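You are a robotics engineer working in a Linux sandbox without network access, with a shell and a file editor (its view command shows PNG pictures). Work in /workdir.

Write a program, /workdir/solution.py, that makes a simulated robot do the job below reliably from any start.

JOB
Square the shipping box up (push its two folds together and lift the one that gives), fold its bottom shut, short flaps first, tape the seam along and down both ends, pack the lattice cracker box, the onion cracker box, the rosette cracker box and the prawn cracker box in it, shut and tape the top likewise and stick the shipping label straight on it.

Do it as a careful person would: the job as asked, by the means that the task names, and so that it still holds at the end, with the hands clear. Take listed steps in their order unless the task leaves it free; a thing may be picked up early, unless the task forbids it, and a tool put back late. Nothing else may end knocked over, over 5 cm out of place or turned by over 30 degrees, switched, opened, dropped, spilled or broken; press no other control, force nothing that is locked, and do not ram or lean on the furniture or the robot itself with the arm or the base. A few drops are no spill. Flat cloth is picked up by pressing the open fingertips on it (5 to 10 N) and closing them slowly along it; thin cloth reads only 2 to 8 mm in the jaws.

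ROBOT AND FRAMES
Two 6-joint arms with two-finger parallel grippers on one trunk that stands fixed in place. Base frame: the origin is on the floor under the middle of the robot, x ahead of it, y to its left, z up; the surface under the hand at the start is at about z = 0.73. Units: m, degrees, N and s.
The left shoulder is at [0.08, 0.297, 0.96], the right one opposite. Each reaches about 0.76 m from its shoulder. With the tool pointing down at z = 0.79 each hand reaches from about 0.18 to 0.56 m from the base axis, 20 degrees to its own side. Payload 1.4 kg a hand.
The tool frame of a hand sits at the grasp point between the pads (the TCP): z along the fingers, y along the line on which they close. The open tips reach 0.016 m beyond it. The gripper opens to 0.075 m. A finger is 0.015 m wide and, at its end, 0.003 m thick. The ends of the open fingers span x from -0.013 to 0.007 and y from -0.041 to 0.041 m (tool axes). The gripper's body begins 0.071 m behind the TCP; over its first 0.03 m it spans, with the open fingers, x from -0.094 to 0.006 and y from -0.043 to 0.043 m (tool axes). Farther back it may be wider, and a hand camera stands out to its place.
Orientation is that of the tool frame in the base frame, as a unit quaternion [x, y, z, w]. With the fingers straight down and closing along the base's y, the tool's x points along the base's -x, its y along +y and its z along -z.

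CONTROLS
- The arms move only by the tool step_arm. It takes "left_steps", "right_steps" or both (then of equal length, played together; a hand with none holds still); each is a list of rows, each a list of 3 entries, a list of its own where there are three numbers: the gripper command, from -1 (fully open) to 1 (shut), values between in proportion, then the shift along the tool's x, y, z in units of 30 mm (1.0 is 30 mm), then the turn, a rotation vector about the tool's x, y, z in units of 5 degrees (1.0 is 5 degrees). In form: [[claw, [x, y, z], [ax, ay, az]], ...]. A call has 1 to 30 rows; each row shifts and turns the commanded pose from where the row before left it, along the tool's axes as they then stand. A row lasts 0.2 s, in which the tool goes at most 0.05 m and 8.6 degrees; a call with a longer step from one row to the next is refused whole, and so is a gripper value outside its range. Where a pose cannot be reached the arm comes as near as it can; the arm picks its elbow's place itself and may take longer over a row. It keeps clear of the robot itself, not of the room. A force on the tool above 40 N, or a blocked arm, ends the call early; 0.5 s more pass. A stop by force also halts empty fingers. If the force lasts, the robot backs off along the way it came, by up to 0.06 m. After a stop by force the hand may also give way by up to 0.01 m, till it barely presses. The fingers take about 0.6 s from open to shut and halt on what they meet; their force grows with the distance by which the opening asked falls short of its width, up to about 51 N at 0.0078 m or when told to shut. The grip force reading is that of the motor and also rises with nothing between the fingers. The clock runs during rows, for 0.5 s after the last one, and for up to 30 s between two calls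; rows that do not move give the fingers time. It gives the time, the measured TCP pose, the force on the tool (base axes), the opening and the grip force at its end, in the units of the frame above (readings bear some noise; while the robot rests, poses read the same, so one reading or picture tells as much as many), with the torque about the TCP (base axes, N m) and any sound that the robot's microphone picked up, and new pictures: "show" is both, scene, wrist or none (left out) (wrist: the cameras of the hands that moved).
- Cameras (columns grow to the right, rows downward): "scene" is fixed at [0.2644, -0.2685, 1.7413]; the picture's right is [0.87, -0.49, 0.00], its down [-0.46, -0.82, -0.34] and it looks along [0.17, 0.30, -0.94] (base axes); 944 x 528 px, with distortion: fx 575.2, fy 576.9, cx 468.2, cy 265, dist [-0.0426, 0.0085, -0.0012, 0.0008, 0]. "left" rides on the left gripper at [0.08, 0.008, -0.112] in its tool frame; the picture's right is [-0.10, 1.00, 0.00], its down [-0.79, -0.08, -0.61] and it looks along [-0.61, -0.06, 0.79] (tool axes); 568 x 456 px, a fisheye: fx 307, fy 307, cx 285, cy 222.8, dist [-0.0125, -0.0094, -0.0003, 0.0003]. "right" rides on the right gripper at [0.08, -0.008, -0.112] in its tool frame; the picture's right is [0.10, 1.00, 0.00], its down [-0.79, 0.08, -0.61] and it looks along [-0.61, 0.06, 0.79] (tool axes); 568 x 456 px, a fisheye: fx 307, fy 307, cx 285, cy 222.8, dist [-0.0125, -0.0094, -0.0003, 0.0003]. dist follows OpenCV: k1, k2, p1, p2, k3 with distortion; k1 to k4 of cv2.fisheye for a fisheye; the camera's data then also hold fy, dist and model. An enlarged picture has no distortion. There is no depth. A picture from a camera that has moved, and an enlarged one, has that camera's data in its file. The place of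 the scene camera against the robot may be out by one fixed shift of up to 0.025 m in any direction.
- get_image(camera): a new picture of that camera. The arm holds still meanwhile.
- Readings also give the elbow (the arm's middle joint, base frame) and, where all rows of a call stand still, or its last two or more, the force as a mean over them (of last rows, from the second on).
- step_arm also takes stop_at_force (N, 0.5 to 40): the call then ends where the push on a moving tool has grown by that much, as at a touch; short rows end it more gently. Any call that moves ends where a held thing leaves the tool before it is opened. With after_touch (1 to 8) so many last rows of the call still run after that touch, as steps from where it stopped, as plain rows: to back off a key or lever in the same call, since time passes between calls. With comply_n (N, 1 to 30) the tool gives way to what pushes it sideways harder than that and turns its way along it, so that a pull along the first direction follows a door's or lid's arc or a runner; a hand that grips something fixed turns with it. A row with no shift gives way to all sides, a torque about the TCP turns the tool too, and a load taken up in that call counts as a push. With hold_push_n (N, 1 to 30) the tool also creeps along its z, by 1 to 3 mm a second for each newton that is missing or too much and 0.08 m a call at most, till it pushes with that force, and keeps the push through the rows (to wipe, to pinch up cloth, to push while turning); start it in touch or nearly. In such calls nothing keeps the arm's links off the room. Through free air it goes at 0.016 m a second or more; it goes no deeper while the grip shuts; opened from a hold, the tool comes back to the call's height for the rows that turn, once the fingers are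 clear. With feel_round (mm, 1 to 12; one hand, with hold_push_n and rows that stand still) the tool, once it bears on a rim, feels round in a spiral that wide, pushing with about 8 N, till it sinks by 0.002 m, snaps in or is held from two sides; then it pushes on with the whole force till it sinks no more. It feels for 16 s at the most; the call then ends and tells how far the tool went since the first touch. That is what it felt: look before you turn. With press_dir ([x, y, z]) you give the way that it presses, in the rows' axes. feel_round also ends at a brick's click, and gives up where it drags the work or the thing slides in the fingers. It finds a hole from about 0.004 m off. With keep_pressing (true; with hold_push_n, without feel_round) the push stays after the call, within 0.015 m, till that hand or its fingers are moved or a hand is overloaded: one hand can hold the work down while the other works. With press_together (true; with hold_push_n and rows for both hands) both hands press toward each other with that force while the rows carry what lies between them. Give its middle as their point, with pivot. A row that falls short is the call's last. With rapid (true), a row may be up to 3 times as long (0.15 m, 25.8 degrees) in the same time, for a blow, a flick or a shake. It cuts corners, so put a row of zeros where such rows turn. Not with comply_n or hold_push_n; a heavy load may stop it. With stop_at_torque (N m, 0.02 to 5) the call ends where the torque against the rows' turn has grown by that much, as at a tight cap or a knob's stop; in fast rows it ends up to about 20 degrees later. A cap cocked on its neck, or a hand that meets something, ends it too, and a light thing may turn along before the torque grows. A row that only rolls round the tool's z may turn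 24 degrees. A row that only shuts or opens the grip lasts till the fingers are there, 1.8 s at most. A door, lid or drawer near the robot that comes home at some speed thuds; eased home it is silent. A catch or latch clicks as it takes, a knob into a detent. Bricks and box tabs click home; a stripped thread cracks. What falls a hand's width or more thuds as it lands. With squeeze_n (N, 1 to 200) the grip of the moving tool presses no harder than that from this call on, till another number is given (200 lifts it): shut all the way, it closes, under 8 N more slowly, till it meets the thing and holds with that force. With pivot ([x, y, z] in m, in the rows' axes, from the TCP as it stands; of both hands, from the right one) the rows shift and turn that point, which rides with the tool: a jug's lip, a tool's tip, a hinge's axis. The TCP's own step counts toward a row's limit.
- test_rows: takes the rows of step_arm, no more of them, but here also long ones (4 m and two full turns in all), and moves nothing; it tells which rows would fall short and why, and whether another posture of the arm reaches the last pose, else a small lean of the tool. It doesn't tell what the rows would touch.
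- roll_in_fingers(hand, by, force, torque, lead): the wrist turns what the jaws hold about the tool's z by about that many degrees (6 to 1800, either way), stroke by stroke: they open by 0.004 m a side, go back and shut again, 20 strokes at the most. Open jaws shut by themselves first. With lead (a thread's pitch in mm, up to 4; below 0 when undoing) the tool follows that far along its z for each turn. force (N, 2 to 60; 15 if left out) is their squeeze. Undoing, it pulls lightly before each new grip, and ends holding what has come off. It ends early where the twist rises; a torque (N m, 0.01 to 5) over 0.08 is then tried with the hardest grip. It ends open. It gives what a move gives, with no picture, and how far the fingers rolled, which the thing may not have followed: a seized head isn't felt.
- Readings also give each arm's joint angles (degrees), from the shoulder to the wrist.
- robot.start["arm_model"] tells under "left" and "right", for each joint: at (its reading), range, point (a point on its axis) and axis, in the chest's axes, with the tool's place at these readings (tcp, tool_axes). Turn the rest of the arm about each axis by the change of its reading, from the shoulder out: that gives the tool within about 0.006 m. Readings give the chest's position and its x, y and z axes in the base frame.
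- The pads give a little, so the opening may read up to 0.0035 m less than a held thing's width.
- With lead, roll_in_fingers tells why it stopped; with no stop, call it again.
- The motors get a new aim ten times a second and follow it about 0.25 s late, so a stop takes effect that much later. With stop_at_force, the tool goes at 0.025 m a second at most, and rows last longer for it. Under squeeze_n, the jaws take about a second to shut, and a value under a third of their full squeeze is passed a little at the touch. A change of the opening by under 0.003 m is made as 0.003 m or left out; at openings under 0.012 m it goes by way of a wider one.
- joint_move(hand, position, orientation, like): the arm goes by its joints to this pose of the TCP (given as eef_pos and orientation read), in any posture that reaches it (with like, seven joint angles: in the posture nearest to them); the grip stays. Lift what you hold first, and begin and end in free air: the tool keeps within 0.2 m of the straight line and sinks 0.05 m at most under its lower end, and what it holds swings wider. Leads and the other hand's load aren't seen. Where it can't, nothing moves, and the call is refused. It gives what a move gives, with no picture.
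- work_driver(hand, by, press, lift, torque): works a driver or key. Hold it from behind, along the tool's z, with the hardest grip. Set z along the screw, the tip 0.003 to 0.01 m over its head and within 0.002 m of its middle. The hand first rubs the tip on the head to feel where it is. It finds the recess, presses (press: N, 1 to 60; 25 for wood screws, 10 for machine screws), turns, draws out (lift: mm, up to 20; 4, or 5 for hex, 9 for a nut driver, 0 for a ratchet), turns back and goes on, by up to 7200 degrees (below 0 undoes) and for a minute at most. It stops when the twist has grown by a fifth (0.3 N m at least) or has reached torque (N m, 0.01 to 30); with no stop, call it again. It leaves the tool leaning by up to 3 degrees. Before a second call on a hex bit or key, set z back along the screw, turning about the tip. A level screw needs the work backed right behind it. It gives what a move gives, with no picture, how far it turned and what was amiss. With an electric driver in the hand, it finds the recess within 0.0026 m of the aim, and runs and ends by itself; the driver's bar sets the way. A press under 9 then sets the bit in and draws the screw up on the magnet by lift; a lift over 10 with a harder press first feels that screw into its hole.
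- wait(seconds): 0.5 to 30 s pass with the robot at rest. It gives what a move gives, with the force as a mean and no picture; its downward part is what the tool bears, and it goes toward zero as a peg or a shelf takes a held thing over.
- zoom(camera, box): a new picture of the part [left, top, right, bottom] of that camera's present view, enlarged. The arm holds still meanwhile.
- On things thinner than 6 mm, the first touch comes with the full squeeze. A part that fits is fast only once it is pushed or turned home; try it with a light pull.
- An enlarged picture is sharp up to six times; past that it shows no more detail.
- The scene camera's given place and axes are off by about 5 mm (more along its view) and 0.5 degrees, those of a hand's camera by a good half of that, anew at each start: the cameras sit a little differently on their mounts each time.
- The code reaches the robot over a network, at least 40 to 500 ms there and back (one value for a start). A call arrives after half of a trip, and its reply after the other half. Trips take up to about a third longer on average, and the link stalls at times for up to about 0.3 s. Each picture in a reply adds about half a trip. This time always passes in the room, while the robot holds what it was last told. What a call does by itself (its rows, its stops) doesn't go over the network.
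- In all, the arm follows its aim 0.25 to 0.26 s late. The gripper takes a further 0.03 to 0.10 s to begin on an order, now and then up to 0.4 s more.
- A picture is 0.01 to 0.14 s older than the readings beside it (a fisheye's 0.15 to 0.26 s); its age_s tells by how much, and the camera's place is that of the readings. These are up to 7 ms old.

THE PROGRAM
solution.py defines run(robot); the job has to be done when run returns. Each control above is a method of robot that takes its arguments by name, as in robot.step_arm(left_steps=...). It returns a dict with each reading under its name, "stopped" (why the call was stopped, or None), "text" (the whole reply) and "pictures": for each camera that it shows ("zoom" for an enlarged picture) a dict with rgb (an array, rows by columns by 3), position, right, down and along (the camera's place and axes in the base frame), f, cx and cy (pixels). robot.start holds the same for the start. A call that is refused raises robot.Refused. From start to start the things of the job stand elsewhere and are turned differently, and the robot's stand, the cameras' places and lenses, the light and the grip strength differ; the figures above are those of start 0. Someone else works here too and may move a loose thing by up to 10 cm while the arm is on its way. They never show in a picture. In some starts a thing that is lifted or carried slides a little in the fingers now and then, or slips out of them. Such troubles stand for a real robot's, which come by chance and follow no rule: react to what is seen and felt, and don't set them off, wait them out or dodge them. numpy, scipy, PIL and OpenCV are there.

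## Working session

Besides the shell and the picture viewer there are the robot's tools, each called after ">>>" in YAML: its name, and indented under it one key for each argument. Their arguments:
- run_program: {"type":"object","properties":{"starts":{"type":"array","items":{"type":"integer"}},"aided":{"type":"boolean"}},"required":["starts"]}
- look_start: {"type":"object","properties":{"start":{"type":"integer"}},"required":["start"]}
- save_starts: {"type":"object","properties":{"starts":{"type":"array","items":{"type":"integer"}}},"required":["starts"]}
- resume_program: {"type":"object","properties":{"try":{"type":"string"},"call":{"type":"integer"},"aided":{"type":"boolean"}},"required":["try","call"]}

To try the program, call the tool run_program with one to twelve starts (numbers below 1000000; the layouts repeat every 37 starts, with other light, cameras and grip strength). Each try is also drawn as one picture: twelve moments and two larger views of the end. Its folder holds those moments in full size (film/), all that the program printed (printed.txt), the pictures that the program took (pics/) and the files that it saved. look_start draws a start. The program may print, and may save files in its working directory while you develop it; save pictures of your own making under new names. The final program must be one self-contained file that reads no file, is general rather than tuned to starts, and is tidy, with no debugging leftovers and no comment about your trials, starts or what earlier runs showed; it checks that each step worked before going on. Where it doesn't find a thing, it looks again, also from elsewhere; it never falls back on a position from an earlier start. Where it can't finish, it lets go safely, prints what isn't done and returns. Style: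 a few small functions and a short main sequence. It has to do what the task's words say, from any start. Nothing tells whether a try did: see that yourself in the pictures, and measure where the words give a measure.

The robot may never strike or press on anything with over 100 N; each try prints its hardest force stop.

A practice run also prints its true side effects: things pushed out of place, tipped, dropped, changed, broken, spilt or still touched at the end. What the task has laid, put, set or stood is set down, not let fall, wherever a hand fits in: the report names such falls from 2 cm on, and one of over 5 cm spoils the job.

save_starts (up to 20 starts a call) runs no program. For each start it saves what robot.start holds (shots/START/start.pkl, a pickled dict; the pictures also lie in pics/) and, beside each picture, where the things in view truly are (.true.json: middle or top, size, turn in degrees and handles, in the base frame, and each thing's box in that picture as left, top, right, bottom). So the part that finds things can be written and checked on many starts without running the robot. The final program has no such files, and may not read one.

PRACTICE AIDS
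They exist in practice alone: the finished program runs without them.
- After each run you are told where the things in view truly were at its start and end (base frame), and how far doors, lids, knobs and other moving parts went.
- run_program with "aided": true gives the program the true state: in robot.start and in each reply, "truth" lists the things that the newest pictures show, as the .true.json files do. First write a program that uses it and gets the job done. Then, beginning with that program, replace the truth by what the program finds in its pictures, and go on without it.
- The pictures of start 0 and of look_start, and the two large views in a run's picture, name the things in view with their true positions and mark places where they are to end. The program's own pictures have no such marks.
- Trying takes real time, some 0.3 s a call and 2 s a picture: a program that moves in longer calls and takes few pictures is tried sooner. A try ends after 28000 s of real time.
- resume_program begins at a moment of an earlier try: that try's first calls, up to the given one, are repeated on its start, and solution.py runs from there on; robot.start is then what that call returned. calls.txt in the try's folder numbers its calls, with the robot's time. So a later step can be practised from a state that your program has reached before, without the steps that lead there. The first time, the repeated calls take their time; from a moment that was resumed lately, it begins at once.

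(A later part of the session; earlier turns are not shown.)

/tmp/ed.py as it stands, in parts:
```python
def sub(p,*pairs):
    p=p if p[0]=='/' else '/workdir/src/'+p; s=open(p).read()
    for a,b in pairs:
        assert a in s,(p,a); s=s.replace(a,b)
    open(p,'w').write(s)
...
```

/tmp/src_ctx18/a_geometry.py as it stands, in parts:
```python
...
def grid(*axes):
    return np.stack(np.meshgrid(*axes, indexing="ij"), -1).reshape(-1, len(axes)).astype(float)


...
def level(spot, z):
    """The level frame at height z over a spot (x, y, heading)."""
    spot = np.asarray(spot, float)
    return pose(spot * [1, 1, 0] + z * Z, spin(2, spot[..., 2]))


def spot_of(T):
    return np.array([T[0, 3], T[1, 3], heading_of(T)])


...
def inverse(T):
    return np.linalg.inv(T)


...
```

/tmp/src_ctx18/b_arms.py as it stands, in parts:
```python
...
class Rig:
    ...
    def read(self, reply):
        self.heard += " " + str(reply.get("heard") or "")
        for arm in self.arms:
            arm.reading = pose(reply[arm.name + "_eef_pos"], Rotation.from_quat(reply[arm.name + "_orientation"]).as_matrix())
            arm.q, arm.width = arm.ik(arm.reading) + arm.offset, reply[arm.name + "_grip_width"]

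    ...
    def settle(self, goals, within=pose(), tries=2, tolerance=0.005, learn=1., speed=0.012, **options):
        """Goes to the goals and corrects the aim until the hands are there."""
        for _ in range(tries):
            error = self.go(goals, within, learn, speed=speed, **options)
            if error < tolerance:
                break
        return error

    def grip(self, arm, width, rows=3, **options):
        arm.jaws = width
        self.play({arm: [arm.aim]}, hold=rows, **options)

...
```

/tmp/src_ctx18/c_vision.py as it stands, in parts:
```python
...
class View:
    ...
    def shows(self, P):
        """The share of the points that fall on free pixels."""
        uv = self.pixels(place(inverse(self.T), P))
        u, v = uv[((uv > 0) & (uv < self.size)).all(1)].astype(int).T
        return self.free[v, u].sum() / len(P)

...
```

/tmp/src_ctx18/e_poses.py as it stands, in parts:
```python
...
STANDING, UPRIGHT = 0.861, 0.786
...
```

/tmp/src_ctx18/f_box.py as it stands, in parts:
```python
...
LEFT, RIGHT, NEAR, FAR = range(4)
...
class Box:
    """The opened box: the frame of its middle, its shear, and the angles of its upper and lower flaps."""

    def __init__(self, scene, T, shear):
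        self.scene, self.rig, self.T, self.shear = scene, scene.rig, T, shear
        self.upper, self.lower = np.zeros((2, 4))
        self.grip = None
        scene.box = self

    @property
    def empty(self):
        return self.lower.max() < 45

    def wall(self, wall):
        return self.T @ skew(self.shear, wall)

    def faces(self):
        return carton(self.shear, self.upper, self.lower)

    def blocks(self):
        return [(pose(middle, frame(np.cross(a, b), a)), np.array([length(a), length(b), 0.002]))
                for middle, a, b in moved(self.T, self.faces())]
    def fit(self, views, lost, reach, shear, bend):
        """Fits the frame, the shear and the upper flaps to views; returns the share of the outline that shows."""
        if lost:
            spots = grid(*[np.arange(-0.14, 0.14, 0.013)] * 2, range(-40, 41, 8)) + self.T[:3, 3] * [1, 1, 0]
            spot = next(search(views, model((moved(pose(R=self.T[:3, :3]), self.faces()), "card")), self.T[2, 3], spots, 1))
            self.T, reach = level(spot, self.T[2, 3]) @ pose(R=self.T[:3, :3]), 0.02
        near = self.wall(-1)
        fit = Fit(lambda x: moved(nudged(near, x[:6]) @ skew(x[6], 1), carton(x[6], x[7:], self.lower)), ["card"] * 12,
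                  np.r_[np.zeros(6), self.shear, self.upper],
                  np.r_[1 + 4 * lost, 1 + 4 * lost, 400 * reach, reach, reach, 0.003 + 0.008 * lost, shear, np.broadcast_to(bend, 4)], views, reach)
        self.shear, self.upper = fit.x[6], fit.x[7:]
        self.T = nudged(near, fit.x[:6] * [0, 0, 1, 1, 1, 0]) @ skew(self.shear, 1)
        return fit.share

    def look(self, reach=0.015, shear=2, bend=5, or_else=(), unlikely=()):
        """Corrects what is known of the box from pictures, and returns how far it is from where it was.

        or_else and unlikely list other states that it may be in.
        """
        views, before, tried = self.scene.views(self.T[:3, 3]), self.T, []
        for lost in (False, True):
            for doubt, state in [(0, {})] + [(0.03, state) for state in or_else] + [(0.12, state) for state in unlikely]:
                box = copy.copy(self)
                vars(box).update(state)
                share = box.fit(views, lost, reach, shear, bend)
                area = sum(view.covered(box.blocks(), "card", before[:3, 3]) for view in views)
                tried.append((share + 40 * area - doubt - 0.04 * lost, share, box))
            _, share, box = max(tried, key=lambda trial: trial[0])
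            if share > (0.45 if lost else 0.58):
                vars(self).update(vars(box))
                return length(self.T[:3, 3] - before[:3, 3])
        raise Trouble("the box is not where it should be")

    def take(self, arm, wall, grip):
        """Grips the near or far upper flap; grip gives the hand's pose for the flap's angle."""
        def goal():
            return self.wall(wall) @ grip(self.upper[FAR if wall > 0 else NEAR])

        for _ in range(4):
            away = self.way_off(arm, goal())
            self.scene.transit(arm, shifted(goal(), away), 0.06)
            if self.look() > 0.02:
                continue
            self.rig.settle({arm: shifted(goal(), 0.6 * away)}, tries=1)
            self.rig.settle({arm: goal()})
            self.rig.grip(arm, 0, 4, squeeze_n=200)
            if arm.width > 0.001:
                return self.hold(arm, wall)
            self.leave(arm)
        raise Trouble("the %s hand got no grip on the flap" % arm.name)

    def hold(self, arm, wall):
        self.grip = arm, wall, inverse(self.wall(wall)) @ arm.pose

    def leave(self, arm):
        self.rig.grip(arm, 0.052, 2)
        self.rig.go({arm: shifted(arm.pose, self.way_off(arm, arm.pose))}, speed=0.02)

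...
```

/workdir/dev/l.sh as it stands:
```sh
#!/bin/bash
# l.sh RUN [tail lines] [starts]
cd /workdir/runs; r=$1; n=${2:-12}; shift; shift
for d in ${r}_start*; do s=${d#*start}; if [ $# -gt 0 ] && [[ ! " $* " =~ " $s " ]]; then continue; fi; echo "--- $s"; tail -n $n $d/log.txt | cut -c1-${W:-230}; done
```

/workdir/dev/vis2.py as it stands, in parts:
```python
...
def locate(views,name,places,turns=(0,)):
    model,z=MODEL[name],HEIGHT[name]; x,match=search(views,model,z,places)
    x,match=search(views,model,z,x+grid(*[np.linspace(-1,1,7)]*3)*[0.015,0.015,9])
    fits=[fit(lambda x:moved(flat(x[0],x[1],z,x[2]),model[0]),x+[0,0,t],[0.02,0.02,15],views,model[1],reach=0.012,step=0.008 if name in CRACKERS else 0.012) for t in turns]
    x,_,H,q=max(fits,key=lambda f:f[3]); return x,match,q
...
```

>>> resume_program:
  try: "113_start76"
  call: 282
  aided: true

```text
start 76: the program ran to its end; ended at 688 s after 152 calls; force stops 0; side effects: order carton front bottom is still touched; picture: runs/114_start76/film.png
truly, at the start (base frame, m): lattice cracker box middle [0.39, 0.107, 0.749], turned -87.0 degrees; shipping box inside top [0.455, -0.088, 0.813], turned -90.0 degrees; onion cracker box middle [0.365, 0.262, 0.749], turned -58.0 degrees; rosette cracker box middle [0.534, 0.097, 0.749], turned 105.0 degrees; prawn cracker box middle [0.487, 0.32, 0.749], turned 146.0 degrees; shipping label middle [0.625, 0.162, 0.805], turned -90.0 degrees; shipping box left bottom flap middle [0.413, -0.058, 0.738], turned to 0.0 degrees (shut 90.0, open 0.0); shipping box front bottom flap middle [0.409, -0.088, 0.732], turned to 0.0 degrees (shut 90.0, open 0.0); shipping box left wall middle [0.5, -0.058, 0.738], turned to 2.0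 degrees (shut 90.0, open 0.0); shipping box back bottom flap middle [0.409, -0.248, 0.741], turned to 0.0 degrees (shut 90.0, open 0.0); shipping box back wall middle [0.5, -0.248, 0.741], turned to 178.0 degrees (shut 90.0, open 0.0); shipping box left top flap middle [0.587, -0.058, 0.738], turned to 0.0 degrees (shut 90.0, open 0.0); shipping box front top flap middle [0.591, -0.088, 0.732], turned to 0.0 degrees (shut 90.0, open 0.0); label feeder middle [0.651, 0.162, 0.767], turned -90.0 degrees; shipping box back top flap middle [0.591, -0.248, 0.741], turned to 0.0 degrees (shut 90.0, open 0.0)
truly, at the end (base frame, m): shipping box middle [0.484, -0.081, 0.861], turned -32.0 degrees; lattice cracker box middle [0.388, 0.111, 0.749], turned -86.0 degrees; shipping box inside top [0.527, -0.012, 0.906], turned -32.0 degrees; onion cracker box middle [0.365, 0.262, 0.749], turned -58.0 degrees; rosette cracker box middle [0.543, 0.131, 0.749], turned 103.0 degrees; prawn cracker box middle [0.487, 0.32, 0.749], turned 146.0 degrees; shipping label middle [0.625, 0.162, 0.805], turned -90.0 degrees; shipping box front bottom flap middle [0.506, -0.047, 0.912], turned to 90.2 degrees (shut 90.0, open 0.0); shipping box left bottom flap middle [0.465, 0.029, 0.908], turned to 90.0 degrees (shut 90.0, open 0.0); shipping box left wall middle [0.43, 0.049, 0.861], turned to 92.0 degrees (shut 90.0, open 0.0); shipping box back bottom flap middle [0.544, 0.026, 0.912], turned to 90.2 degrees (shut 90.0, open 0.0); shipping box left top flap middle [0.43, 0.049, 0.774], turned to 1.0 degrees (shut 90.0, open 0.0); shipping box front top flap middle [0.483, -0.083, 0.77], turned to -2.5 degrees (shut 90.0, open 0.0); shipping box back wall middle [0.566, 0.061, 0.861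], turned to 88.0 degrees (shut 90.0, open 0.0); label feeder middle [0.651, 0.162, 0.767], turned -90.0 degrees; leaflet middle [0.899, -0.168, 0.863], turned -90.0 degrees
truly, parts that move: shipping box left bottom flap turns from 90 (shut) to 0 (open) degrees: 0 at the start, -1.5 to 170.1 on the way, 90 at the end; shipping box front bottom flap turns from 90 (shut) to 0 (open) degrees: 0 at the start, -4.2 to 90.3 on the way, 90.2 at the end; shipping box left wall turns from 90 (shut) to 0 (open) degrees: 2 at the start, 2 to 111.7 on the way, 92 at the end; shipping box back bottom flap turns from 90 (shut) to 0 (open) degrees: 0 at the start, -5.7 to 90.3 on the way, 90.2 at the end; shipping box back wall turns from 90 (shut) to 0 (open) degrees: 178 at the start, 68.3 to 178 on the way, 88 at the end; shipping box left top flap turns from 90 (shut) to 0 (open) degrees: 0 at the start, -1 to 1.6 on the way, 1 at the end; shipping box front top flap turns from 90 (shut) to 0 (open) degrees: 0 at the start, -3.5 to 3.7 on the way, -2.5 at the end; shipping box back top flap turns from 90 (shut) to 0 (open) degrees: 0 at the start, -0.6 to 4.9 on the way, 0.6 at the end
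```

```bash
cd /workdir; W=600 dev/l.sh 114 30 | sed 's/\[[lr] gap[^]]*\]//g'
```

```text
--- 76

== 5 tape_seam #0 t=452
 #0 take r gun 8 gun -9,-3/-1; w22 True inhand 6 -3,-0,-5 91 inhand 6 -2,-0,-6 88 85,12y-54 102,36y-40 122,-65 121,-53 121,-49R 121,-31R 121,-12R 133,6 137,31 <rip> 99,12 99,12 98,11y6 99,11y10 100,11y11 104,12 104,12y-6 104,12y-8 108,10y11 116,5y14 116,5y15 123,-20y-22 122,-16y-22R 114,-7y-18 111,-6y-16 107,-2y-6 108,-3y-7 107,-3y-6 106,-6y-21 104,-8y-26 103,-8y-28 103,-8y-9 103,-9 103,-9 102,-7y-30 102,-8y-34 101,-8y-36
 #60 Trouble: the tape does not run inhand 5 -3,-0,-7 87 <snap>
 #67 tape_seam (0.449,-0.129,-46) mv14 92[90,90,89,89] 79/67 T92[90,90,90,90] e-9,-3,-0/-0 l-1,-2,1 
 #76 tape_seam (0.449,-0.130,-46) mv0 92[90,90,90,89] 80 T92[90,90,90,90] e-8,-3,-0/-0 l2,-2,0  inhand 4 -2,-0,-7 84 85,12y-56 100,36y-40 124,-62 124,-54 123,-47R 123,-30R 124,-11R 140,4 139,30 101,12R 80,11R 53,12R 21,12R -22,12R -50,12R -80,11R -88,11 -96,12R -107,12 -128,-3y-8 -119,-14R -120,-26R -120,-47R -120,-57S -152,-58 STOP 118 in row 9 (right hand): the arm was blocked; the commanded pose 
 #120 put gun (0.416,-0.650,29) inhand 4 -2,-0,-7 67 gun -7,-2/-0;
 #138 tape_seam (0.449,-0.130,-46) mv1 92[90,90,85,86] 86/75 T92[90,90,90,90] e-10,-3,-0/-0 l-1,-3,1 r0,2,0 
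== 6 turn_over #138 t=667 spot (0.464,-0.040,-3) 12
 #143 slide (0.448,-0.128,-46) mv3 92[90,90,85,86] 81 T92[90,90,90,90] e-11,-1,-0/-0 l-2,-3,-2 r0,4,0 
 #151 slide (0.464,-0.040,-3) mv0 92[90,90,85,86] 17/38 T92[90,90,90,90] e-61,-30,-0/29 l0,-2,1 r-1,1,-1 FAILED
 #151 EXC Trouble('the box is not where it should be') turn_over:1939 roll_over:1906 slide:1481 look:2234 look:1391
```

View /workdir/runs/114_start76/film.png

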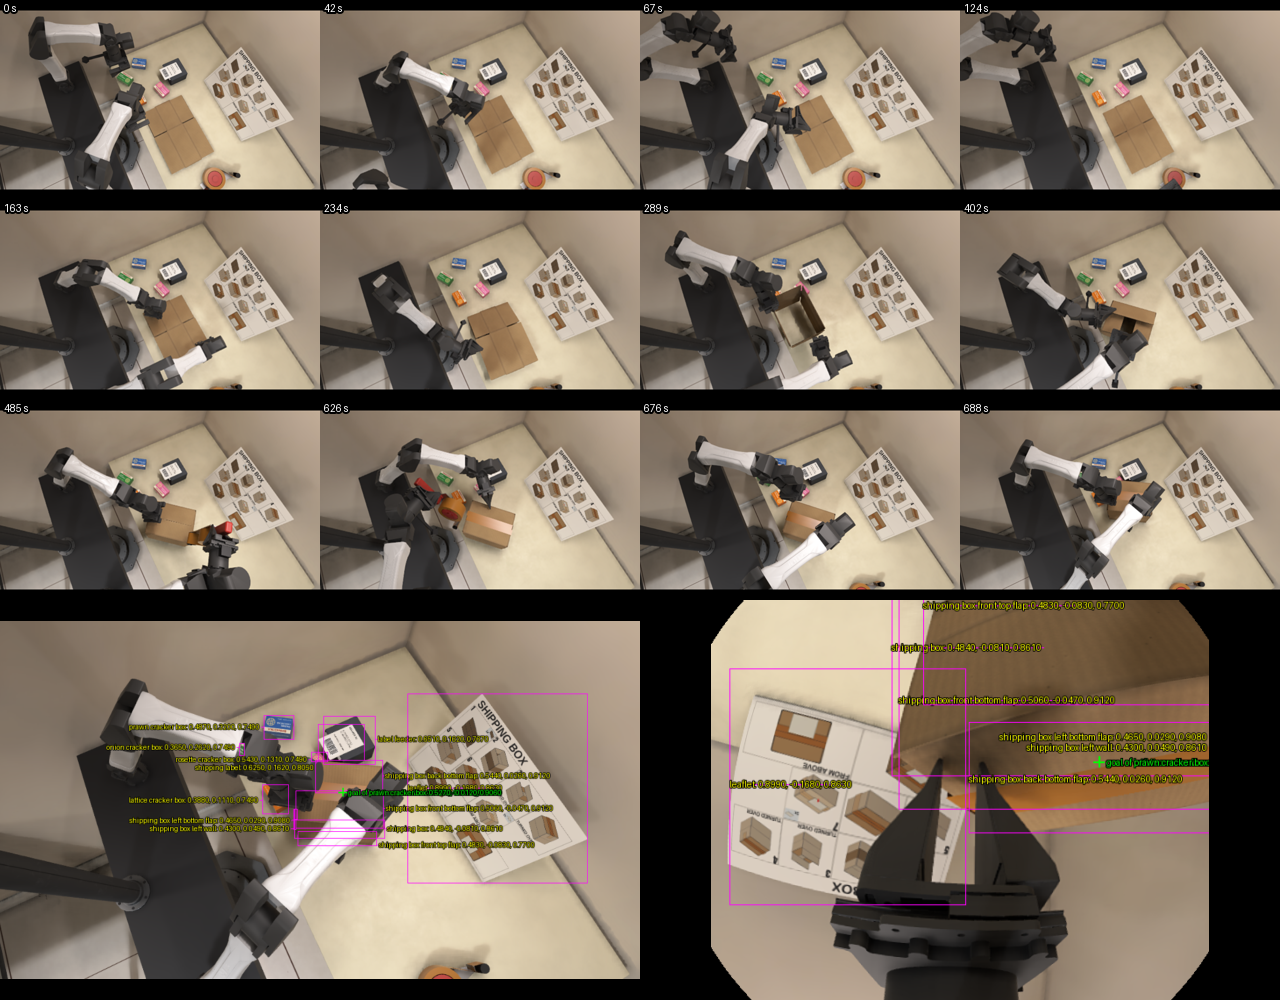

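```bash
cd /workdir; cat src/c_vision.py
```

```text
# ---------------------------------------------------------------- seeing
# A model is an array of faces, each (middle, half side, half side), and the colour that each face has.

def ramp(v, zero, one):
    return np.clip((v - zero) / (one - zero), 0, 1)


COLOURS = dict(  # of a = ln(red / green), b = ln(green / blue) and v = ln(brightness), each less the table's
    card=lambda a, b, v: ramp(a + 0.5 * b, 0.1, 0.2) * ramp(b, -0.02, 0.06),
    table=lambda a, b, v: ramp(abs(a), 0.12, 0.08) * ramp(b - a, -0.035, -0.01) * ramp(b, 0.25, 0.15) * ramp(v, -0.9, -0.6),
    beyond=lambda a, b, v: 1 - COLOURS["table"](a, b, v),
    paper=lambda a, b, v: ramp(b - a, -0.04, -0.07) * ramp(abs(a + 0.035), 0.085, 0.05) * ramp(v, -0.8, -0.6),
    label=lambda a, b, v: COLOURS["paper"](a, b, v) * ramp(v, -0.55, -0.35),
    feeder=lambda a, b, v: np.maximum(COLOURS["dark"](a, b, v), COLOURS["paper"](a, b, 0) * ramp(v, -0.35, -0.55)),
    band=lambda a, b, v: ramp(b - a, -0.03, -0.07) * ramp(abs(a - 0.11), 0.24, 0.17) * ramp(abs(b), 0.16, 0.09) * ramp(v, -1, -0.7),
    lattice=lambda a, b, v: ramp(a, 0.28, 0.42) * ramp(b - 0.3 * a, 0, 0.1),
    onion=lambda a, b, v: ramp(b - a, 0.15, 0.35) * ramp(a, -0.04, -0.14),
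    rosette=lambda a, b, v: ramp(a - b, 0.25, 0.45) * ramp(b + 0.25 * a, 0, -0.07),
    prawn=lambda a, b, v: ramp(-a - b, 0.32, 0.52) * ramp(b, -0.1, -0.25),
    red=lambda a, b, v: ramp(a - np.maximum(1.5 * b, -2 * b), 0.2, 0.4),
    roll=lambda a, b, v: ramp(a + b, 0.35, 0.55) * ramp(b - 0.5 * a, 0, 0.1),
    dark=lambda a, b, v: ramp(v, -0.7, -1) * ramp(np.hypot(a, b), 0.3, 0.22))


def camera_pose(picture):
    u, _, v = np.linalg.svd(np.array([picture["right"], picture["down"], picture["along"]]).T)
    return pose(picture["position"], u @ v)


class View:
    """A picture, its camera's pose, how uncertain that is, and which pixels the robot leaves free."""

    def __init__(self, picture, T, spread, tone=0.):
        self.picture, self.T, self.spread = picture, T, np.repeat(spread, 3)
        logs = np.log(cv2.GaussianBlur(picture["rgb"].astype(np.float32), (0, 0), 1.1) + 4)
        self.tones = np.stack([logs[..., 0] - logs[..., 1], logs[..., 1] - logs[..., 2], logs.mean(-1)], -1) - np.float32(tone)
        self.size = np.array(logs.shape[1::-1])
        self.free = np.ones(logs.shape[:2], np.float32)

    def pixels(self, P):
        """Where points, given in the camera's frame, show in the picture."""
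        p = self.picture
        k = p.get("dist", np.zeros(5))
        if p.get("model") == "fisheye":
            r = length(P[:, :2]) + 1e-12
            t = np.minimum(np.arctan2(r, P[:, 2]), 1.5)
            xy = P[:, :2] * (t * np.polyval(np.r_[k[::-1], 1], t * t) / r)[:, None]
        else:
            xy = np.clip(P[:, :2] / np.maximum(P[:, 2:], 1e-3), -1.6, 1.6)
            r = (xy * xy).sum(1, keepdims=True)
            xy = xy * (1 + k[0] * r + k[1] * r * r + 2 * xy @ [[k[3]], [k[2]]]) + r * [k[3], k[2]]
        return xy * [p["f"], p.get("fy", p["f"])] + [p["cx"], p["cy"]]

    def hide(self, points):
        P = place(inverse(self.T), points)
        P = P[P[:, 2] > 0.1 * length(P)]
        if len(P) > 2:
            cv2.fillConvexPoly(self.free, cv2.convexHull(self.pixels(P).astype(np.int32)), 0)

    def without(self, blocks):
        """A copy in which these blocks count as hidden."""
        view = copy.copy(self)
        view.free = self.free.copy()
        for T, half in blocks:
            view.hide(place(T, grid(*[np.linspace(-1, 1, 4)] * 3) * half))
        return view

    def covered(self, blocks, colour, point):
        """The area, as far off as the point, on which blocks cover this colour, less that on which they cover others."""
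        inside = (self.free - self.without(blocks).free) * self.usable([colour])
        return (inside * (2 * self.colour(colour) - 1)).sum() * (length(point - self.T[:3, 3]) / self.picture["f"]) ** 2

    def shows(self, P):
        """The share of the points that fall on free pixels."""
        uv = self.pixels(place(inverse(self.T), P))
        u, v = uv[((uv > 0) & (uv < self.size)).all(1)].astype(int).T
        return self.free[v, u].sum() / len(P)

    def hide_arm(self, arm, own):
        """Marks what an arm covers; of the camera's own arm, the gripper and the rim of the lens."""
        centres, radii = arm.spheres()
        parts = [range(18), (18, 19, 22, 23), (20, 21), (24, 25, 26), range(26, 31)] * (not own) + [range(31, len(radii))]
        ball = unit(grid(*[(-1, 1e-3, 1)] * 3))
        for part in map(list, parts):
            self.hide((centres[part, None] + (radii[part, None, None] + 0.012 * (not own)) * ball).reshape(-1, 3))
        if own:
            gap = arm.width / 2
            hulls = [[(x, side * y, z) for back, z, thick in ((-0.015, 0.018, 0.006), (-0.055, -0.025, 0.014), (-0.094, -0.07, 0.03))
                      for x in (0.009, back) for y in (gap - 0.003, gap + thick)] for side in (1, -1)]
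            for P in map(np.array, hulls + [grid((0.008, -0.094), (-0.05, 0.05), (-0.069, -0.11))]):
                self.hide(place(self.T @ inverse(arm.mount), ((2 * P[:, None] + P) / 3).reshape(-1, 3)))
            v, u = np.indices(self.free.shape)
            self.free *= np.hypot(u - self.picture["cx"], v - self.picture["cy"]) < 295

    def colour(self, name):
        return COLOURS[name](*np.moveaxis(self.tones, -1, 0)).astype(np.float32)

    def usable(self, colours):
        """Dark pixels count as hidden by the robot unless something dark is sought."""
        return self.free if "feeder" in colours else self.free * (1 - self.colour("dark"))

    def layers(self, colours):
        return [self.colour(name) for name in colours] + [self.tones[..., 2].copy(), self.usable(colours)]


def moved(T, faces):
    out = faces @ T[:3, :3].T
    out[:, 0] += T[:3, 3]
    return out


def first_hit(faces, rays):
    """For each ray from the origin, the face that it meets first, or -1."""
    k = np.linalg.inv(faces.transpose(0, 2, 1) + 1e-9 * EYE) @ rays.T
    inside = (np.abs(k[:, 1:]) < k[:, :1]).all(1)
    return np.where(inside.any(0), np.where(inside, k[:, 0], 0).argmax(0), -1)


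def border(faces, step):
    """Points round each face: its number, the weights of its three rows, and the row that runs along there."""
    rows = []
    for (k, face), i, side in itertools.product(enumerate(faces), (1, 2), (-1, 1)):
        n = int(np.clip(2 * length(face[i]) / step, 2, 24))
        along = np.c_[(np.arange(n) + 0.5) / n * 2 - 1, np.full(n, side)]
        rows.append(np.c_[np.full(n, k), np.ones(n), np.roll(along, i - 1, 1), np.full(n, i)])
    rows = np.vstack(rows)
    return rows[:, 0].astype(int), rows[:, 1:4], rows[:, 4].astype(int)


class Edges:
    """The borders of a model that one view shows, and how their pixels move with the model's parameters."""

    def __init__(self, view, shapes, step, colour, spacing):
        faces = shapes[0]
        k, weights, row = border(faces, spacing)
        P, along = np.einsum("ni,nij->nj", weights, faces[k]), unit(faces[k, row])
        inward = unit(np.cross(P, along))
        inward *= 0.0015 * np.sign(((faces[k, 0] - P) * inward).sum(1, keepdims=True))
        uv = view.pixels(P)
        seen = (first_hit(faces, P + inward) == k) & (P[:, 2] > 0.02) & ((uv > 2) & (uv < view.size - 3)).all(1)
        k, weights, P, along, inward, uv = (v[seen] for v in (k, weights, P, along, inward, uv))
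        behind = first_hit(faces, P - inward)
        self.view, self.uv, self.face, self.colour = view, uv, k, colour[k]
        self.outline = (behind < 0) | (colour[behind] != colour[k])
        normal = unit((view.pixels(P + 1e-3 * along) - uv)[:, ::-1] * [1, -1] + 1e-12)
        across = ((view.pixels(P + inward) - uv) * normal).sum(1)
        self.normal, self.scale = normal * np.sign(across)[:, None], np.abs(across) / 0.0015 + 1
        self.motion = np.stack([(view.pixels(np.einsum("ni,nij->nj", weights, s[k])) - uv) / step for s in shapes[1:]], -1)
        self.slope = np.einsum("ni,nip->np", self.normal, self.motion)

    def strength(self, uv, layers, gap):
        """How much the pixels uv look like these borders."""
        def sample(p):
            p = np.clip(p, 0, self.view.size - 1).astype(np.float32)
            values = np.array([cv2.remap(layer, p, None, cv2.INTER_LINEAR) for layer in layers])
            return np.take_along_axis(values, self.colour[None, None], 0)[0], values[-2], values[-1]

        (inside, light, free), (outside, shade, free_too) = sample(uv + gap * self.normal), sample(uv - gap * self.normal)
        crease = 0.4 * inside * np.minimum(np.abs(light - shade) / 0.15, 1)
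        return np.minimum(free, free_too) * np.where(self.outline, inside - outside, crease)


class Fit:
    """Fits shape(x), an array of faces, to views, starting at most reach off.

    Leaves x, the nudges of the cameras, the covariance of both, how many points of the outline were found,
    and their share of those that should have been.
    """

    def __init__(self, shape, colours, guess, spread, views, reach=0.02, spacing=0.012):
        self.shape, self.views, self.spacing, self.n = shape, views, spacing, len(guess)
        names = sorted(set(colours))
        self.colour = np.array([names.index(name) for name in colours])
        self.guess = np.r_[guess, np.zeros(6 * len(views))]
        self.spread = np.concatenate([spread] + [view.spread for view in views])
        self.state, self.information = np.zeros(len(self.guess)), np.eye(len(self.guess))
        self.layers = {view: view.layers(names) for view in views}
        while reach > 0.002:
            self.scatter(reach)
            reach *= 0.55
        for window in (0.005, 0.004, 0.003, 0.002):
            self.polish(window)
        values = self.guess + self.state * self.spread
        self.x, self.nudges = values[:self.n], values[self.n:].reshape(-1, 6)
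        self.covariance = np.linalg.inv(self.information) * np.outer(self.spread, self.spread)

    def edges(self):
        values = self.guess + self.spread * (self.state + 1e-3 * np.eye(len(self.state) + 1, len(self.state), -1))
        shapes = [self.shape(v[:self.n]) for v in values[:self.n + 1]]
        found = []
        for i, view in enumerate(self.views):
            own = self.n + 6 * i + np.arange(6)
            eyes = [inverse(nudged(view.T, values[j, own])) for j in np.r_[0, own + 1]]
            edge = Edges(view, [moved(eyes[0], s) for s in shapes] + [moved(eye, shapes[0]) for eye in eyes[1:]],
                         1e-3, self.colour, self.spacing)
            columns = np.eye(len(self.state))[np.r_[np.arange(self.n), own]]
            edge.motion, edge.slope = edge.motion @ columns, edge.slope @ columns
            found += [edge] * (len(edge.uv) > 3)
        return found

    def scatter(self, reach):
        """Tries random changes of about this size on blurred pictures and keeps the best."""
        edges = self.edges()
        if not edges:
            return
        slope = np.vstack([e.slope / e.scale[:, None] for e in edges])
        stiffness, modes = np.linalg.eigh(slope.T @ slope / len(slope) * 4 / reach ** 2)
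        modes = modes / np.sqrt(1 + np.abs(stiffness)) * (stiffness > 0.05)
        gaps = [max(1.2, 0.3 * reach * np.median(e.scale)) for e in edges]
        blurred = [[cv2.GaussianBlur(m, (0, 0), 0.7 * gap) for m in self.layers[e.view]] for e, gap in zip(edges, gaps)]
        best = np.zeros(len(self.state))
        for size in (1, 0.6, 0.35):
            tries = best + size * RANDOM.normal(size=(300, len(best))) @ modes.T * (np.arange(300) > 0)[:, None]
            score = sum(e.strength(e.uv + np.moveaxis(e.motion @ tries.T, -1, 0), layers, gap).sum(1)
                        for e, layers, gap in zip(edges, blurred, gaps))
            best = tries[np.argsort(0.004 * len(slope) * ((self.state + tries) ** 2).sum(1) - score)[:8]].mean(0)
        self.state += best

    def polish(self, window):
        """Pulls each border point to the strongest edge beside it, by weighted least squares."""
        self.information, pull = np.eye(len(self.state)), -self.state
        self.hits, self.sought = np.zeros((2, len(self.colour)))
        for e in self.edges():
            offsets = np.linspace(-1, 1, 25)[:, None] * np.maximum(window * e.scale, 2)
            strength = e.strength(e.uv + offsets[..., None] * e.normal, self.layers[e.view], 1.5)
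            peak = np.maximum(strength - 0.7 * strength.max(0), 0) + 1e-9
            offset, noise = (peak * offsets).sum(0) / peak.sum(0), 0.7 + 0.001 * e.scale
            weight = np.maximum(strength.max(0), 0) / (1 + (offset / noise / 1.5) ** 2) / noise ** 2 / 3
            self.information += e.slope.T @ (weight[:, None] * e.slope)
            pull = pull + e.slope.T @ (weight * offset)
            u, v = np.clip(e.uv + np.array([[[-3]], [[3]]]) * e.normal, 0, e.view.size - 1).astype(int).T
            counts = e.outline & (self.layers[e.view][-1][v, u].min(1) > 0.5)
            np.add.at(self.sought, e.face, counts)
            np.add.at(self.hits, e.face, counts & (strength.max(0) > 0.3))
        self.state += np.linalg.solve(self.information, pull)
        self.share = self.hits.sum() / (self.sought.sum() + 5)


def search(views, model, z, spots, penalty=0.4, samples=150):
    """Yields spots at which the model's colours, seen from above, match the views, the best first."""
    faces, colours = model
    area, eye, cell, corner = length(np.cross(faces[:, 1], faces[:, 2])), np.array([-0.1, 0.01, 2]), 0.004, np.array([-0.3, -1.2])
    k = RANDOM.choice(len(faces), 3000, p=area / area.sum())
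    P = np.einsum("ni,nij->nj", np.c_[np.ones(len(k)), RANDOM.uniform(-1, 1, (len(k), 2))], faces[k])
    top = np.flatnonzero(first_hit(moved(pose(-eye), faces), P - eye) == k)[:samples]
    groups, maps = [(colours[face], round(height / 0.03)) for face, height in zip(k[top], P[top, 2])], []
    cells = grid(np.arange(1.5, 400, 4), np.arange(1.5, 500, 4), [0]) * cell + [*corner, z]
    for group in sorted(set(groups)):
        Q, match = P[top][[g == group for g in groups]], 0
        for view in views:
            uv = view.pixels(place(inverse(view.T), cells + Q[:, 2].mean() * Z)).astype(np.float32).reshape(100, 125, 2)
            evidence = ((1 + penalty) * view.colour(group[0]) - penalty) * view.usable(colours)
            match = match + cv2.remap(evidence, cv2.resize(uv, (500, 400)), None, cv2.INTER_LINEAR)
        maps.append((Q[:, :2], cv2.GaussianBlur(np.clip(match, -penalty, 1), (0, 0), 1.0)))

    def score(spots):
        total = 0
        for Q, match in maps:
            ij = np.round((spin(2, spots[:, 2])[:, :2, :2] @ Q.T + (spots[:, :2] - corner)[..., None]) / cell).astype(int)
            total = total + match[np.clip(ij[:, 0], 0, 399), np.clip(ij[:, 1], 0, 499)].sum(1)
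        return total

    scores = score(spots)
    while scores.max() > -samples:
        spot = spots[scores.argmax()]
        scores[(length(spots[:, :2] - spot[:2]) < 0.05) & (abs(wrapped(spots[:, 2] - spot[2])) < 40)] = -samples
        near = spot + grid(*[np.linspace(-1, 1, 7)] * 3) * [0.015, 0.015, 12]
        yield near[score(near).argmax()]


# ---------------------------------------------------------------- the things' shapes

def brick(half, centre=(0, 0, 0)):
    H = np.diag(half)
    return np.array([[s * H[i] + centre, H[i - 1], H[i - 2]] for i in range(3) for s in (1, -1)])


def sheet(x, y, half_x, half_y, z=0.):
    return np.array([[(x, y, z), half_x * X, half_y * Y]])


def disc(centre, radius):
    return np.array([[centre + 1e-8 * a * Z, radius * toward(a), 0.176 * radius * toward(a + 90)] for a in range(0, 180, 20)])


def model(*parts):
    return np.vstack([faces for faces, _ in parts]), [colour for faces, colour in parts for _ in faces]


def carton(shear=90, upper=(0, 0, 0, 0), lower=(0, 0, 0, 0)):
    """The box's faces: for the left, right, near and far wall in turn, the wall, its upper and its lower flap."""
    across, faces = toward(shear), []
    walls = ((-0.111 * X, -across, 0.081, 0.047), (0.111 * X, across, 0.081, 0.047),
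             (-0.081 * across, X, 0.111, 0.051), (0.081 * across, -X, 0.111, 0.051))
    for (middle, run, half, hinge), *angles in zip(walls, upper, lower):
        faces.append([middle, half * run, hinge * Z])
        for end, (along, inward, _) in zip((Z, -Z), toward(angles)):
            out = 0.04 * (along * end + inward * np.cross(Z, run))
            faces.append([middle + hinge * end + out, (half - 0.003) * run, out])
    return np.array(faces)


def cracker_model(colour):
    return model((np.delete(brick((0.0425, 0.027, 0.019)), 4, 0), colour), (sheet(0, -0.0065, 0.0425, 0.0205, 0.019), colour),
                 (sheet(0, 0.0205, 0.0425, 0.0065, 0.019), "band"))


def rim(x, y):
    return np.vstack([sheet(s * x, 0, 0.03, y) for s in (1, -1)] + [sheet(0, s * y, x, 0.03) for s in (1, -1)])


CRACKERS = ("lattice", "onion", "rosette", "prawn")
HUB, ROLLER = np.array([0.1245, 0.026, 0]), np.array([0.229, -0.034, 0])
DRUM = np.array([[HUB + 0.051 * toward(a), 0.0137 * toward(a + 90), 0.025 * Z] for a in range(0, 360, 30)])
LEAF = 0.149 * spin(1, 27)[:, 2]
LYING = pose(R=spin(0, 90))
GUN_OUTLINE = np.vstack([grid((-0.06, 0, 0.06), [0], [0]), HUB + 0.055 * toward(np.arange(0, 360, 45)), ROLLER + [0.015, 0, 0]])
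CRACKER_OUTLINE = grid((-0.043, 0, 0.043), (-0.027, 0.027), [0])
TABLE_TOP = np.array([0.362, 0.603, 1])
TABLE_RIM = model((rim(0.33, 0.57), "table"), (rim(0.39, 0.63), "beyond"))
THINGS = dict(  # model, height of its frame, and the middle and half sizes of the room that it takes
    table=(model((sheet(0, 0, 0.362, 0.603), "table")), TABLE, (0, 0, -0.02), (0.36, 0.6, 0.02)),
    leaflet=(model(([[LEAF, 0.21 * Y, LEAF]], "paper")), TABLE, (0.1, 0, 0.13), (0.105, 0.215, 0.14)),
    flat=(model((moved(LYING, carton(2)), "card")), 0.7365, (0, 0, 0), (0.192, 0.13, 0.006)),
    label=(model((sheet(0, 0, 0.057, 0.038), "label"), (brick((0.055, 0.06, 0.037), (0.03, 0, -0.038)), "feeder")),
           0.805, (0.015, 0, -0.037), (0.073, 0.061, 0.038)),
    gun=(model((brick((0.064, 0.01, 0.0135), 0.002 * Z), "red"), (disc(HUB + 0.026 * Z, 0.035), "red"),
               (disc(HUB + 0.025 * Z, 0.051), "roll"), (DRUM, "roll")), 0.759, (0.09, 0.012, 0), (0.156, 0.066, 0.03)),
    **{name: (cracker_model(name), 0.749, (0, 0, 0), (0.0425, 0.027, 0.019)) for name in CRACKERS})
FALLEN = {name: [(model((brick(half), name)), TABLE + half[2], (0, 0, 0), half)
                 for half in ((0.0425, 0.027, 0.019), (0.0425, 0.019, 0.027), (0.019, 0.027, 0.0425))] for name in CRACKERS}
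```

```bash
cd /workdir; cat /tmp/t2.py; cat /tmp/h2.py; cat /tmp/ed.py; grep -n -i -m3 'rip' runs/114_start76/calls.txt | cut -c1-300; du -sh runs; df -h /workdir | tail -1
```

```text
exec(open('/tmp/h2.py').read())
import re
def area(box,fit):
    out=[]
    for view,n in zip(fit.views,fit.nudges):
        v=copy.copy(view); v.T=nudged(view.T,n); v.free=view.usable(["card"])
        out.append(((v.free-v.without(box.blocks()).free)*(2*view.colour("card")-1)).sum()*(length((v.T-box.T)[:3,3])/v.picture["f"])**2*1e4)
    return np.array(out)
_F=Fit.__init__; LAST=[]
def _i(s,*a,**k): _F(s,*a,**k); LAST[:]=[s]
Fit.__init__=_i
class S: rig=None
def test(d,n,extra=lambda g:[]):
    g=pickle.load(open(f'{d}/look_{n}.pkl','rb')); vs=undump(d,g['views'])
    a=dict(zip(('reach','shear','bend','or_else'),g['a'])); a=dict(dict(reach=0.015,shear=2,bend=5,or_else=()),**a,**g['k']); out=[]
    for st in [{},*a['or_else'],*extra(g)]:
        b=Box(S(),g['T'],g['shear']); b.upper,b.lower=g['upper'],g['lower']; vars(b).update(st)
        sh=b.fit(vs,False,a['reach'],a['shear'],a['bend']); A=area(b,LAST[0]); out.append((sh,A,b))
    base=out[0][1]
    return ' | '.join('%.0f[%s] %.0f %s=%.0f'%(b.shear,','.join('%.0f'%u for u in b.upper),100*sh,','.join('%.0f'%x for x in A-base),(A-base).sum()) for sh,A,b in out)
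if __name__=='__main__':
  for d in sys.argv[1:]:
    d='/workdir/runs/'+d
    for l in open(d+'/log.txt'):
        m=re.match(r' #(\d+) (\w+) .*\] ([\d/]+) (T\S+)',l)
        if m and ('/' in m[3] or m[2]=='tape_seam'):
            ex=lambda g:[dict(upper=np.array([90,90,53,53.]))] if m[2]=='tape_seam' else [dict(upper=np.where(np.array(g['a'][2])==15,150,g['upper']))] if m[2]=='look' and len(g['a'][3])==2 else []
            print(d[-2:],m[1],m[2][:5],m[4],test(d,m[1],ex))
import os,sys,glob,json,pickle,time; os.chdir('/tmp')
from PIL import Image
exec(''.join(open(f).read() for f in sorted(glob.glob('/workdir/src/[a-x]_*.py'))))
np.set_printoptions(precision=3,suppress=True,linewidth=200)
def tile(ims,cols,w,out='/workdir/pics/a.png'):
    ims=[cv2.resize(i,(w,int(i.shape[0]*w/i.shape[1])),interpolation=cv2.INTER_AREA) for i in ims]; h=max(i.shape[0] for i in ims); o=np.zeros((h*-(-len(ims)//cols),w*cols,3),np.uint8)
    for k,i in enumerate(ims): o[k//cols*h:k//cols*h+len(i),k%cols*w:k%cols*w+w]=i
    Image.fromarray(o).save(out)
def loadpic(f):
    p=json.load(open(f[:-4]+'.json')); p['rgb']=np.array(Image.open(f).convert('RGB')); p['dist']=np.array(p.get('dist',[0]*5)); return p
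def draw(view,fits=(),r=1):
    im=np.ascontiguousarray(view.picture['rgb']).copy(); im[view.free<0.5]=im[view.free<0.5]//2+np.array([0,0,60],np.uint8)
    for f in fits:
        for e in f.edges():
            if e.view is view:
                for (u,v),o in zip(e.uv,e.outline): cv2.circle(im,(int(round(u)),int(round(v))),r,(255,0,0) if o else (0,255,255),-1)
    return im
class Fake:
    class Refused(Exception): pass
    def __init__(s,n): s.start=pickle.load(open(f'/workdir/shots/{n}/start.pkl','rb'))
    def get_image(s,camera): return s.start
    def step_arm(s,**k):
        for h in('left','right'):
            if h+'_steps' in k:
                T=pose(s.start[h+'_eef_pos'],Rotation.from_quat(s.start[h+'_orientation']).as_matrix())
                for g,d,w in k[h+'_steps']: T=T@pose(np.array(d)*0.03,Rotation.from_rotvec(np.array(w)*5,degrees=True).as_matrix())
                s.start[h+'_eef_pos']=T[:3,3]; s.start[h+'_orientation']=Rotation.from_matrix(T[:3,:3]).as_quat(); s.start[h+'_grip_width']=(1-g)*0.0375
        return s.start
HS={}
def hashed(d):
    if d not in HS: HS[d]={int(np.array(Image.open(g).convert('RGB'))[::7,::7].sum()):g for g in glob.glob(d+'/pics/*.png')}
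    return HS[d]
def undump(d,views):
    out=[]
    for T,spread,free,(n,name,tone) in views:
        f=hashed(d)[n]
        v=View(loadpic(f),T,(1,1),tone); v.spread=spread; v.free=np.unpackbits(free)[:v.free.size].reshape(v.free.shape).astype(np.float32); v.file=f; out.append(v)
    return out
def sub(p,*pairs):
    p=p if p[0]=='/' else '/workdir/src/'+p; s=open(p).read()
    for a,b in pairs:
        assert a in s,(p,a); s=s.replace(a,b)
    open(p,'w').write(s)
def between(p,a,b,new):
    p=p if p[0]=='/' else '/workdir/src/'+p; s=open(p).read(); i=s.index(a); j=s.index(b,i) if b else len(s); open(p,'w').write(s[:i]+new+s[j:])
4.1G	runs
/dev/vda        252G  5.9G   76G   8% /
```

```bash
cd /workdir; cat > /tmp/e1.py <<'E'
exec(open('/tmp/ed.py').read())
sub('f_box.py',
("""        self.grip = None
        scene.box = self
""","""        self.grip, self.taped, self.packed = None, False, []
        scene.box = self
"""),
("""    def wall(self, wall):""","""    @property
    def lying(self):
        return self.T[2, 2] < 0.7

    def wall(self, wall):"""),
('''        """Fits the frame, the shear and the upper flaps to views; returns the share of the outline that shows."""
        if lost:
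            spots = grid(*[np.arange(-0.14, 0.14, 0.013)] * 2, range(-40, 41, 8)) + self.T[:3, 3] * [1, 1, 0]
''','''        """Fits the frame, the shear and the upper flaps to views; returns the share of the outline that shows.

        If the box is lost, it is sought first, turned by up to that angle.
        """
        if lost:
            spots = grid(*[np.arange(-0.14, 0.14, 0.013) * (1 + lost / 200)] * 2, range(-lost, lost + 1, 8)) + self.T[:3, 3] * [1, 1, 0]
'''),
("np.r_[1 + 4 * lost, 1 + 4 * lost, 400 * reach, reach, reach, 0.003 + 0.008 * lost, shear,","np.r_[[5 if lost else 1] * 2, 400 * reach, reach, reach, 0.011 if lost else 0.003, shear,"),
("or_else=(), unlikely=()):\n        \"\"\"Corrects","or_else=(), unlikely=(), searches=(0, 40)):\n        \"\"\"Corrects"),
("for lost in (False, True):","for lost in searches:"),
("doubt - 0.04 * lost,","doubt - 0.04 * bool(lost),"),
('''    def take(self, arm, wall, grip):
        """Grips the near or far upper flap; grip gives the hand's pose for the flap's angle."""
        def goal():
            return self.wall(wall) @ grip(self.upper[FAR if wall > 0 else NEAR])
''','''    def locate(self):
        """Finds the box anew, however it has come to lie, and how far its flaps are folded."""
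        spots, states = [spot_of(self.T) + (0, 0, turn) for turn in (0, 180)], []
        if self.empty and not self.taped:
            plain = dict(upper=np.zeros(4))
            states += [dict(plain, T=level(spots[0], STANDING), shear=shear) for shear in (15, 42, 70, 90)]
            states += [dict(plain, T=level(spot, FLAT) @ prised(shear), shear=shear) for spot in spots for shear in (2, 25, 50, 80)]
        elif self.taped and not self.packed:
            states += [dict(BOTTOM_UP, T=level(spots[0], STANDING))]
            states += [dict(TOP_UP, T=level(spot, 0) @ rest) for spot in spots for rest in RESTS]
        self.look(0.02, 8, 8, states, searches=[88])
        if not self.lying and self.shear > 52:
            self.look(0.015, 4, 12, [dict(upper=np.array(angles, float)) for angles in FOLDS])
        if self.lying and self.shear < 12:
            self.scene.recheck_flat(self)

    def take(self, arm, wall, grip):
        """Grips the near or far upper flap; grip gives the hand's pose for its side and the flap's angle."""
        def goal():
            return self.wall(wall) @ grip(arm.side, self.upper[FAR if wall > 0 else NEAR])
'''),
('''    def leave(self, arm):
        self.rig.grip(arm, 0.052, 2)
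''','''    def bend(self, grip, angle):
        """Turns the flap that is held to this angle."""
        arm, wall, _ = self.grip
        flap = FAR if wall > 0 else NEAR
        held = arm.pose @ inverse(grip(arm.side, self.upper[flap]))
        for stage in np.linspace(self.upper[flap], angle, int(abs(angle - self.upper[flap]) / 20 + 1.6))[1:]:
            self.rig.settle({arm: grip(arm.side, stage)}, held)
            self.upper[flap] = stage
        self.hold(arm, wall)

    def leave(self, arm):
        self.grip = None if self.grip and self.grip[0] is arm else self.grip
        self.rig.grip(arm, 0.052, 2)
'''),
)
E
grep -n 'flap_grip\|end_grip\|PRISED\|THINGS\["flat"\]\|ON_END\|TURNED\|slit_shade' src/*.py | cut -c1-170
```

```text
src/d_scene.py:95:        if name == "flat" and self.slit_shade(views, 1) > self.slit_shade(views, -1):
src/d_scene.py:108:    def slit_shade(self, views, side):
src/d_scene.py:210:        self.at["flat"] = level(next(search(views, *THINGS["flat"][:2], self.everywhere("flat"), 1)), THINGS["flat"][1])
src/e_poses.py:14:def flap_grip(side, wall, angle=0., along=0.065, pitch=40):
src/e_poses.py:20:def end_grip(side, angle=0.):
src/e_poses.py:22:    return flap_grip(side, 1, angle, 0.092, 74)
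src/e_poses.py:107:LIFTING_GRIP = flap_grip(1, 1, 0, 0.05, 45)
src/f_box.py:200:PRISED = pose((-0.02, 0, 0)) @ LYING @ skew(2, -1) @ skew(25, 1)
src/f_box.py:206:    goals += [(left, PRISED @ skew(25, 1) @ T) for T in SCOOP]
src/f_box.py:207:    return Station(box.scene, THINGS["flat"][1], (x, y, np.clip(wrapped(heading + 90), -20, 15) - 90), range(-42, 43, 6), goals, FLAT_OUTLINE)
src/f_box.py:245:    box.look(0.02, 6, 2, [dict(T=F @ PRISED, shear=25)])
src/f_box.py:254:        box.shear, box.upper, box.T = 2, np.zeros(4), level(spot_of(box.T), THINGS["flat"][1]) @ LYING
src/f_box.py:260:    goals = [(left, raised(skew(42, 1) @ LIFTING_GRIP, z)) for z in (0, 0.05)] + [(left, skew(42, -1) @ flap_grip(1, -1))]
src/g_fold.py:11:    goals = [(second, flap_grip(second.side, -1)), (first, end_grip(first.side))] + [(box.rig.left, end_grip(1, angle)) for angle in (0, 58)]
src/g_fold.py:72:    held = inverse(B) @ left.pose @ inverse(end_grip(1))
src/g_fold.py:75:        rig.settle({right: holding_short_flap(angle), left: held @ end_grip(1)}, B)
src/g_fold.py:77:        rig.settle({right: holding_short_flap(97), left: held @ end_grip(1, angle)}, B)
src/g_fold.py:86:    box.take(second, -1, lambda angle: flap_grip(second.side, -1, angle))
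src/g_fold.py:94:    box.take(first, 1, lambda angle: end_grip(first.side, angle))
src/g_fold.py:98:        box.take(second, 1, lambda angle: end_grip(1, angle))
src/g_fold.py:100:        held = box.rig.left.pose @ inverse(end_grip(1, box.upper[FAR]))
src/g_fold.py:102:            box.rig.settle({second: end_grip(1, angle)}, held)
src/g_fold.py:114:    goals = [(left, BEFORE_PUSH @ end_grip(1, 58)), (left, end_grip(1, 28)), (right, BEFORE_PUSH @ on_near_flap(0)),
src/g_fold.py:149:    held = inverse(B) @ left.pose @ inverse(end_grip(1, 58))
src/g_fold.py:153:        rig.settle({right: (on_near_flap(near), force), left: (held @ end_grip(1, far), -0.8 * force[1] * Y)}, B, 4, 0.004, slack=0.03)
src/i_flip.py:5:TURNED = pose((-0.024, 0, UPRIGHT - STANDING))
src/i_flip.py:6:ON_END = pose((-0.03, 0, -0.017), spin(1, -90))
src/i_flip.py:40:    others = [dict(T=box.T, upper=box.upper, lower=box.lower), dict(T=box.T @ ON_END)]
src/i_flip.py:41:    box.T, box.upper, box.lower = box.T @ TURNED, np.zeros(4), np.full(4, 90.)
src/i_flip.py:54:    arm, wall = max(itertools.product(box.rig.arms, (-1, 1)), key=lambda by: by[0].ease(way, flap_grip(by[0].side, by[1]), blocks).min())
src/i_flip.py:55:    box.take(arm, wall, lambda angle: flap_grip(arm.side, wall, angle))
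src/j_pack.py:10:    goals = [(right, flap_grip(-1, -1)), (right, raised(flap_grip(-1, -1), 0.03)), (left, in_box(0.045, 0, 0.178))]
```

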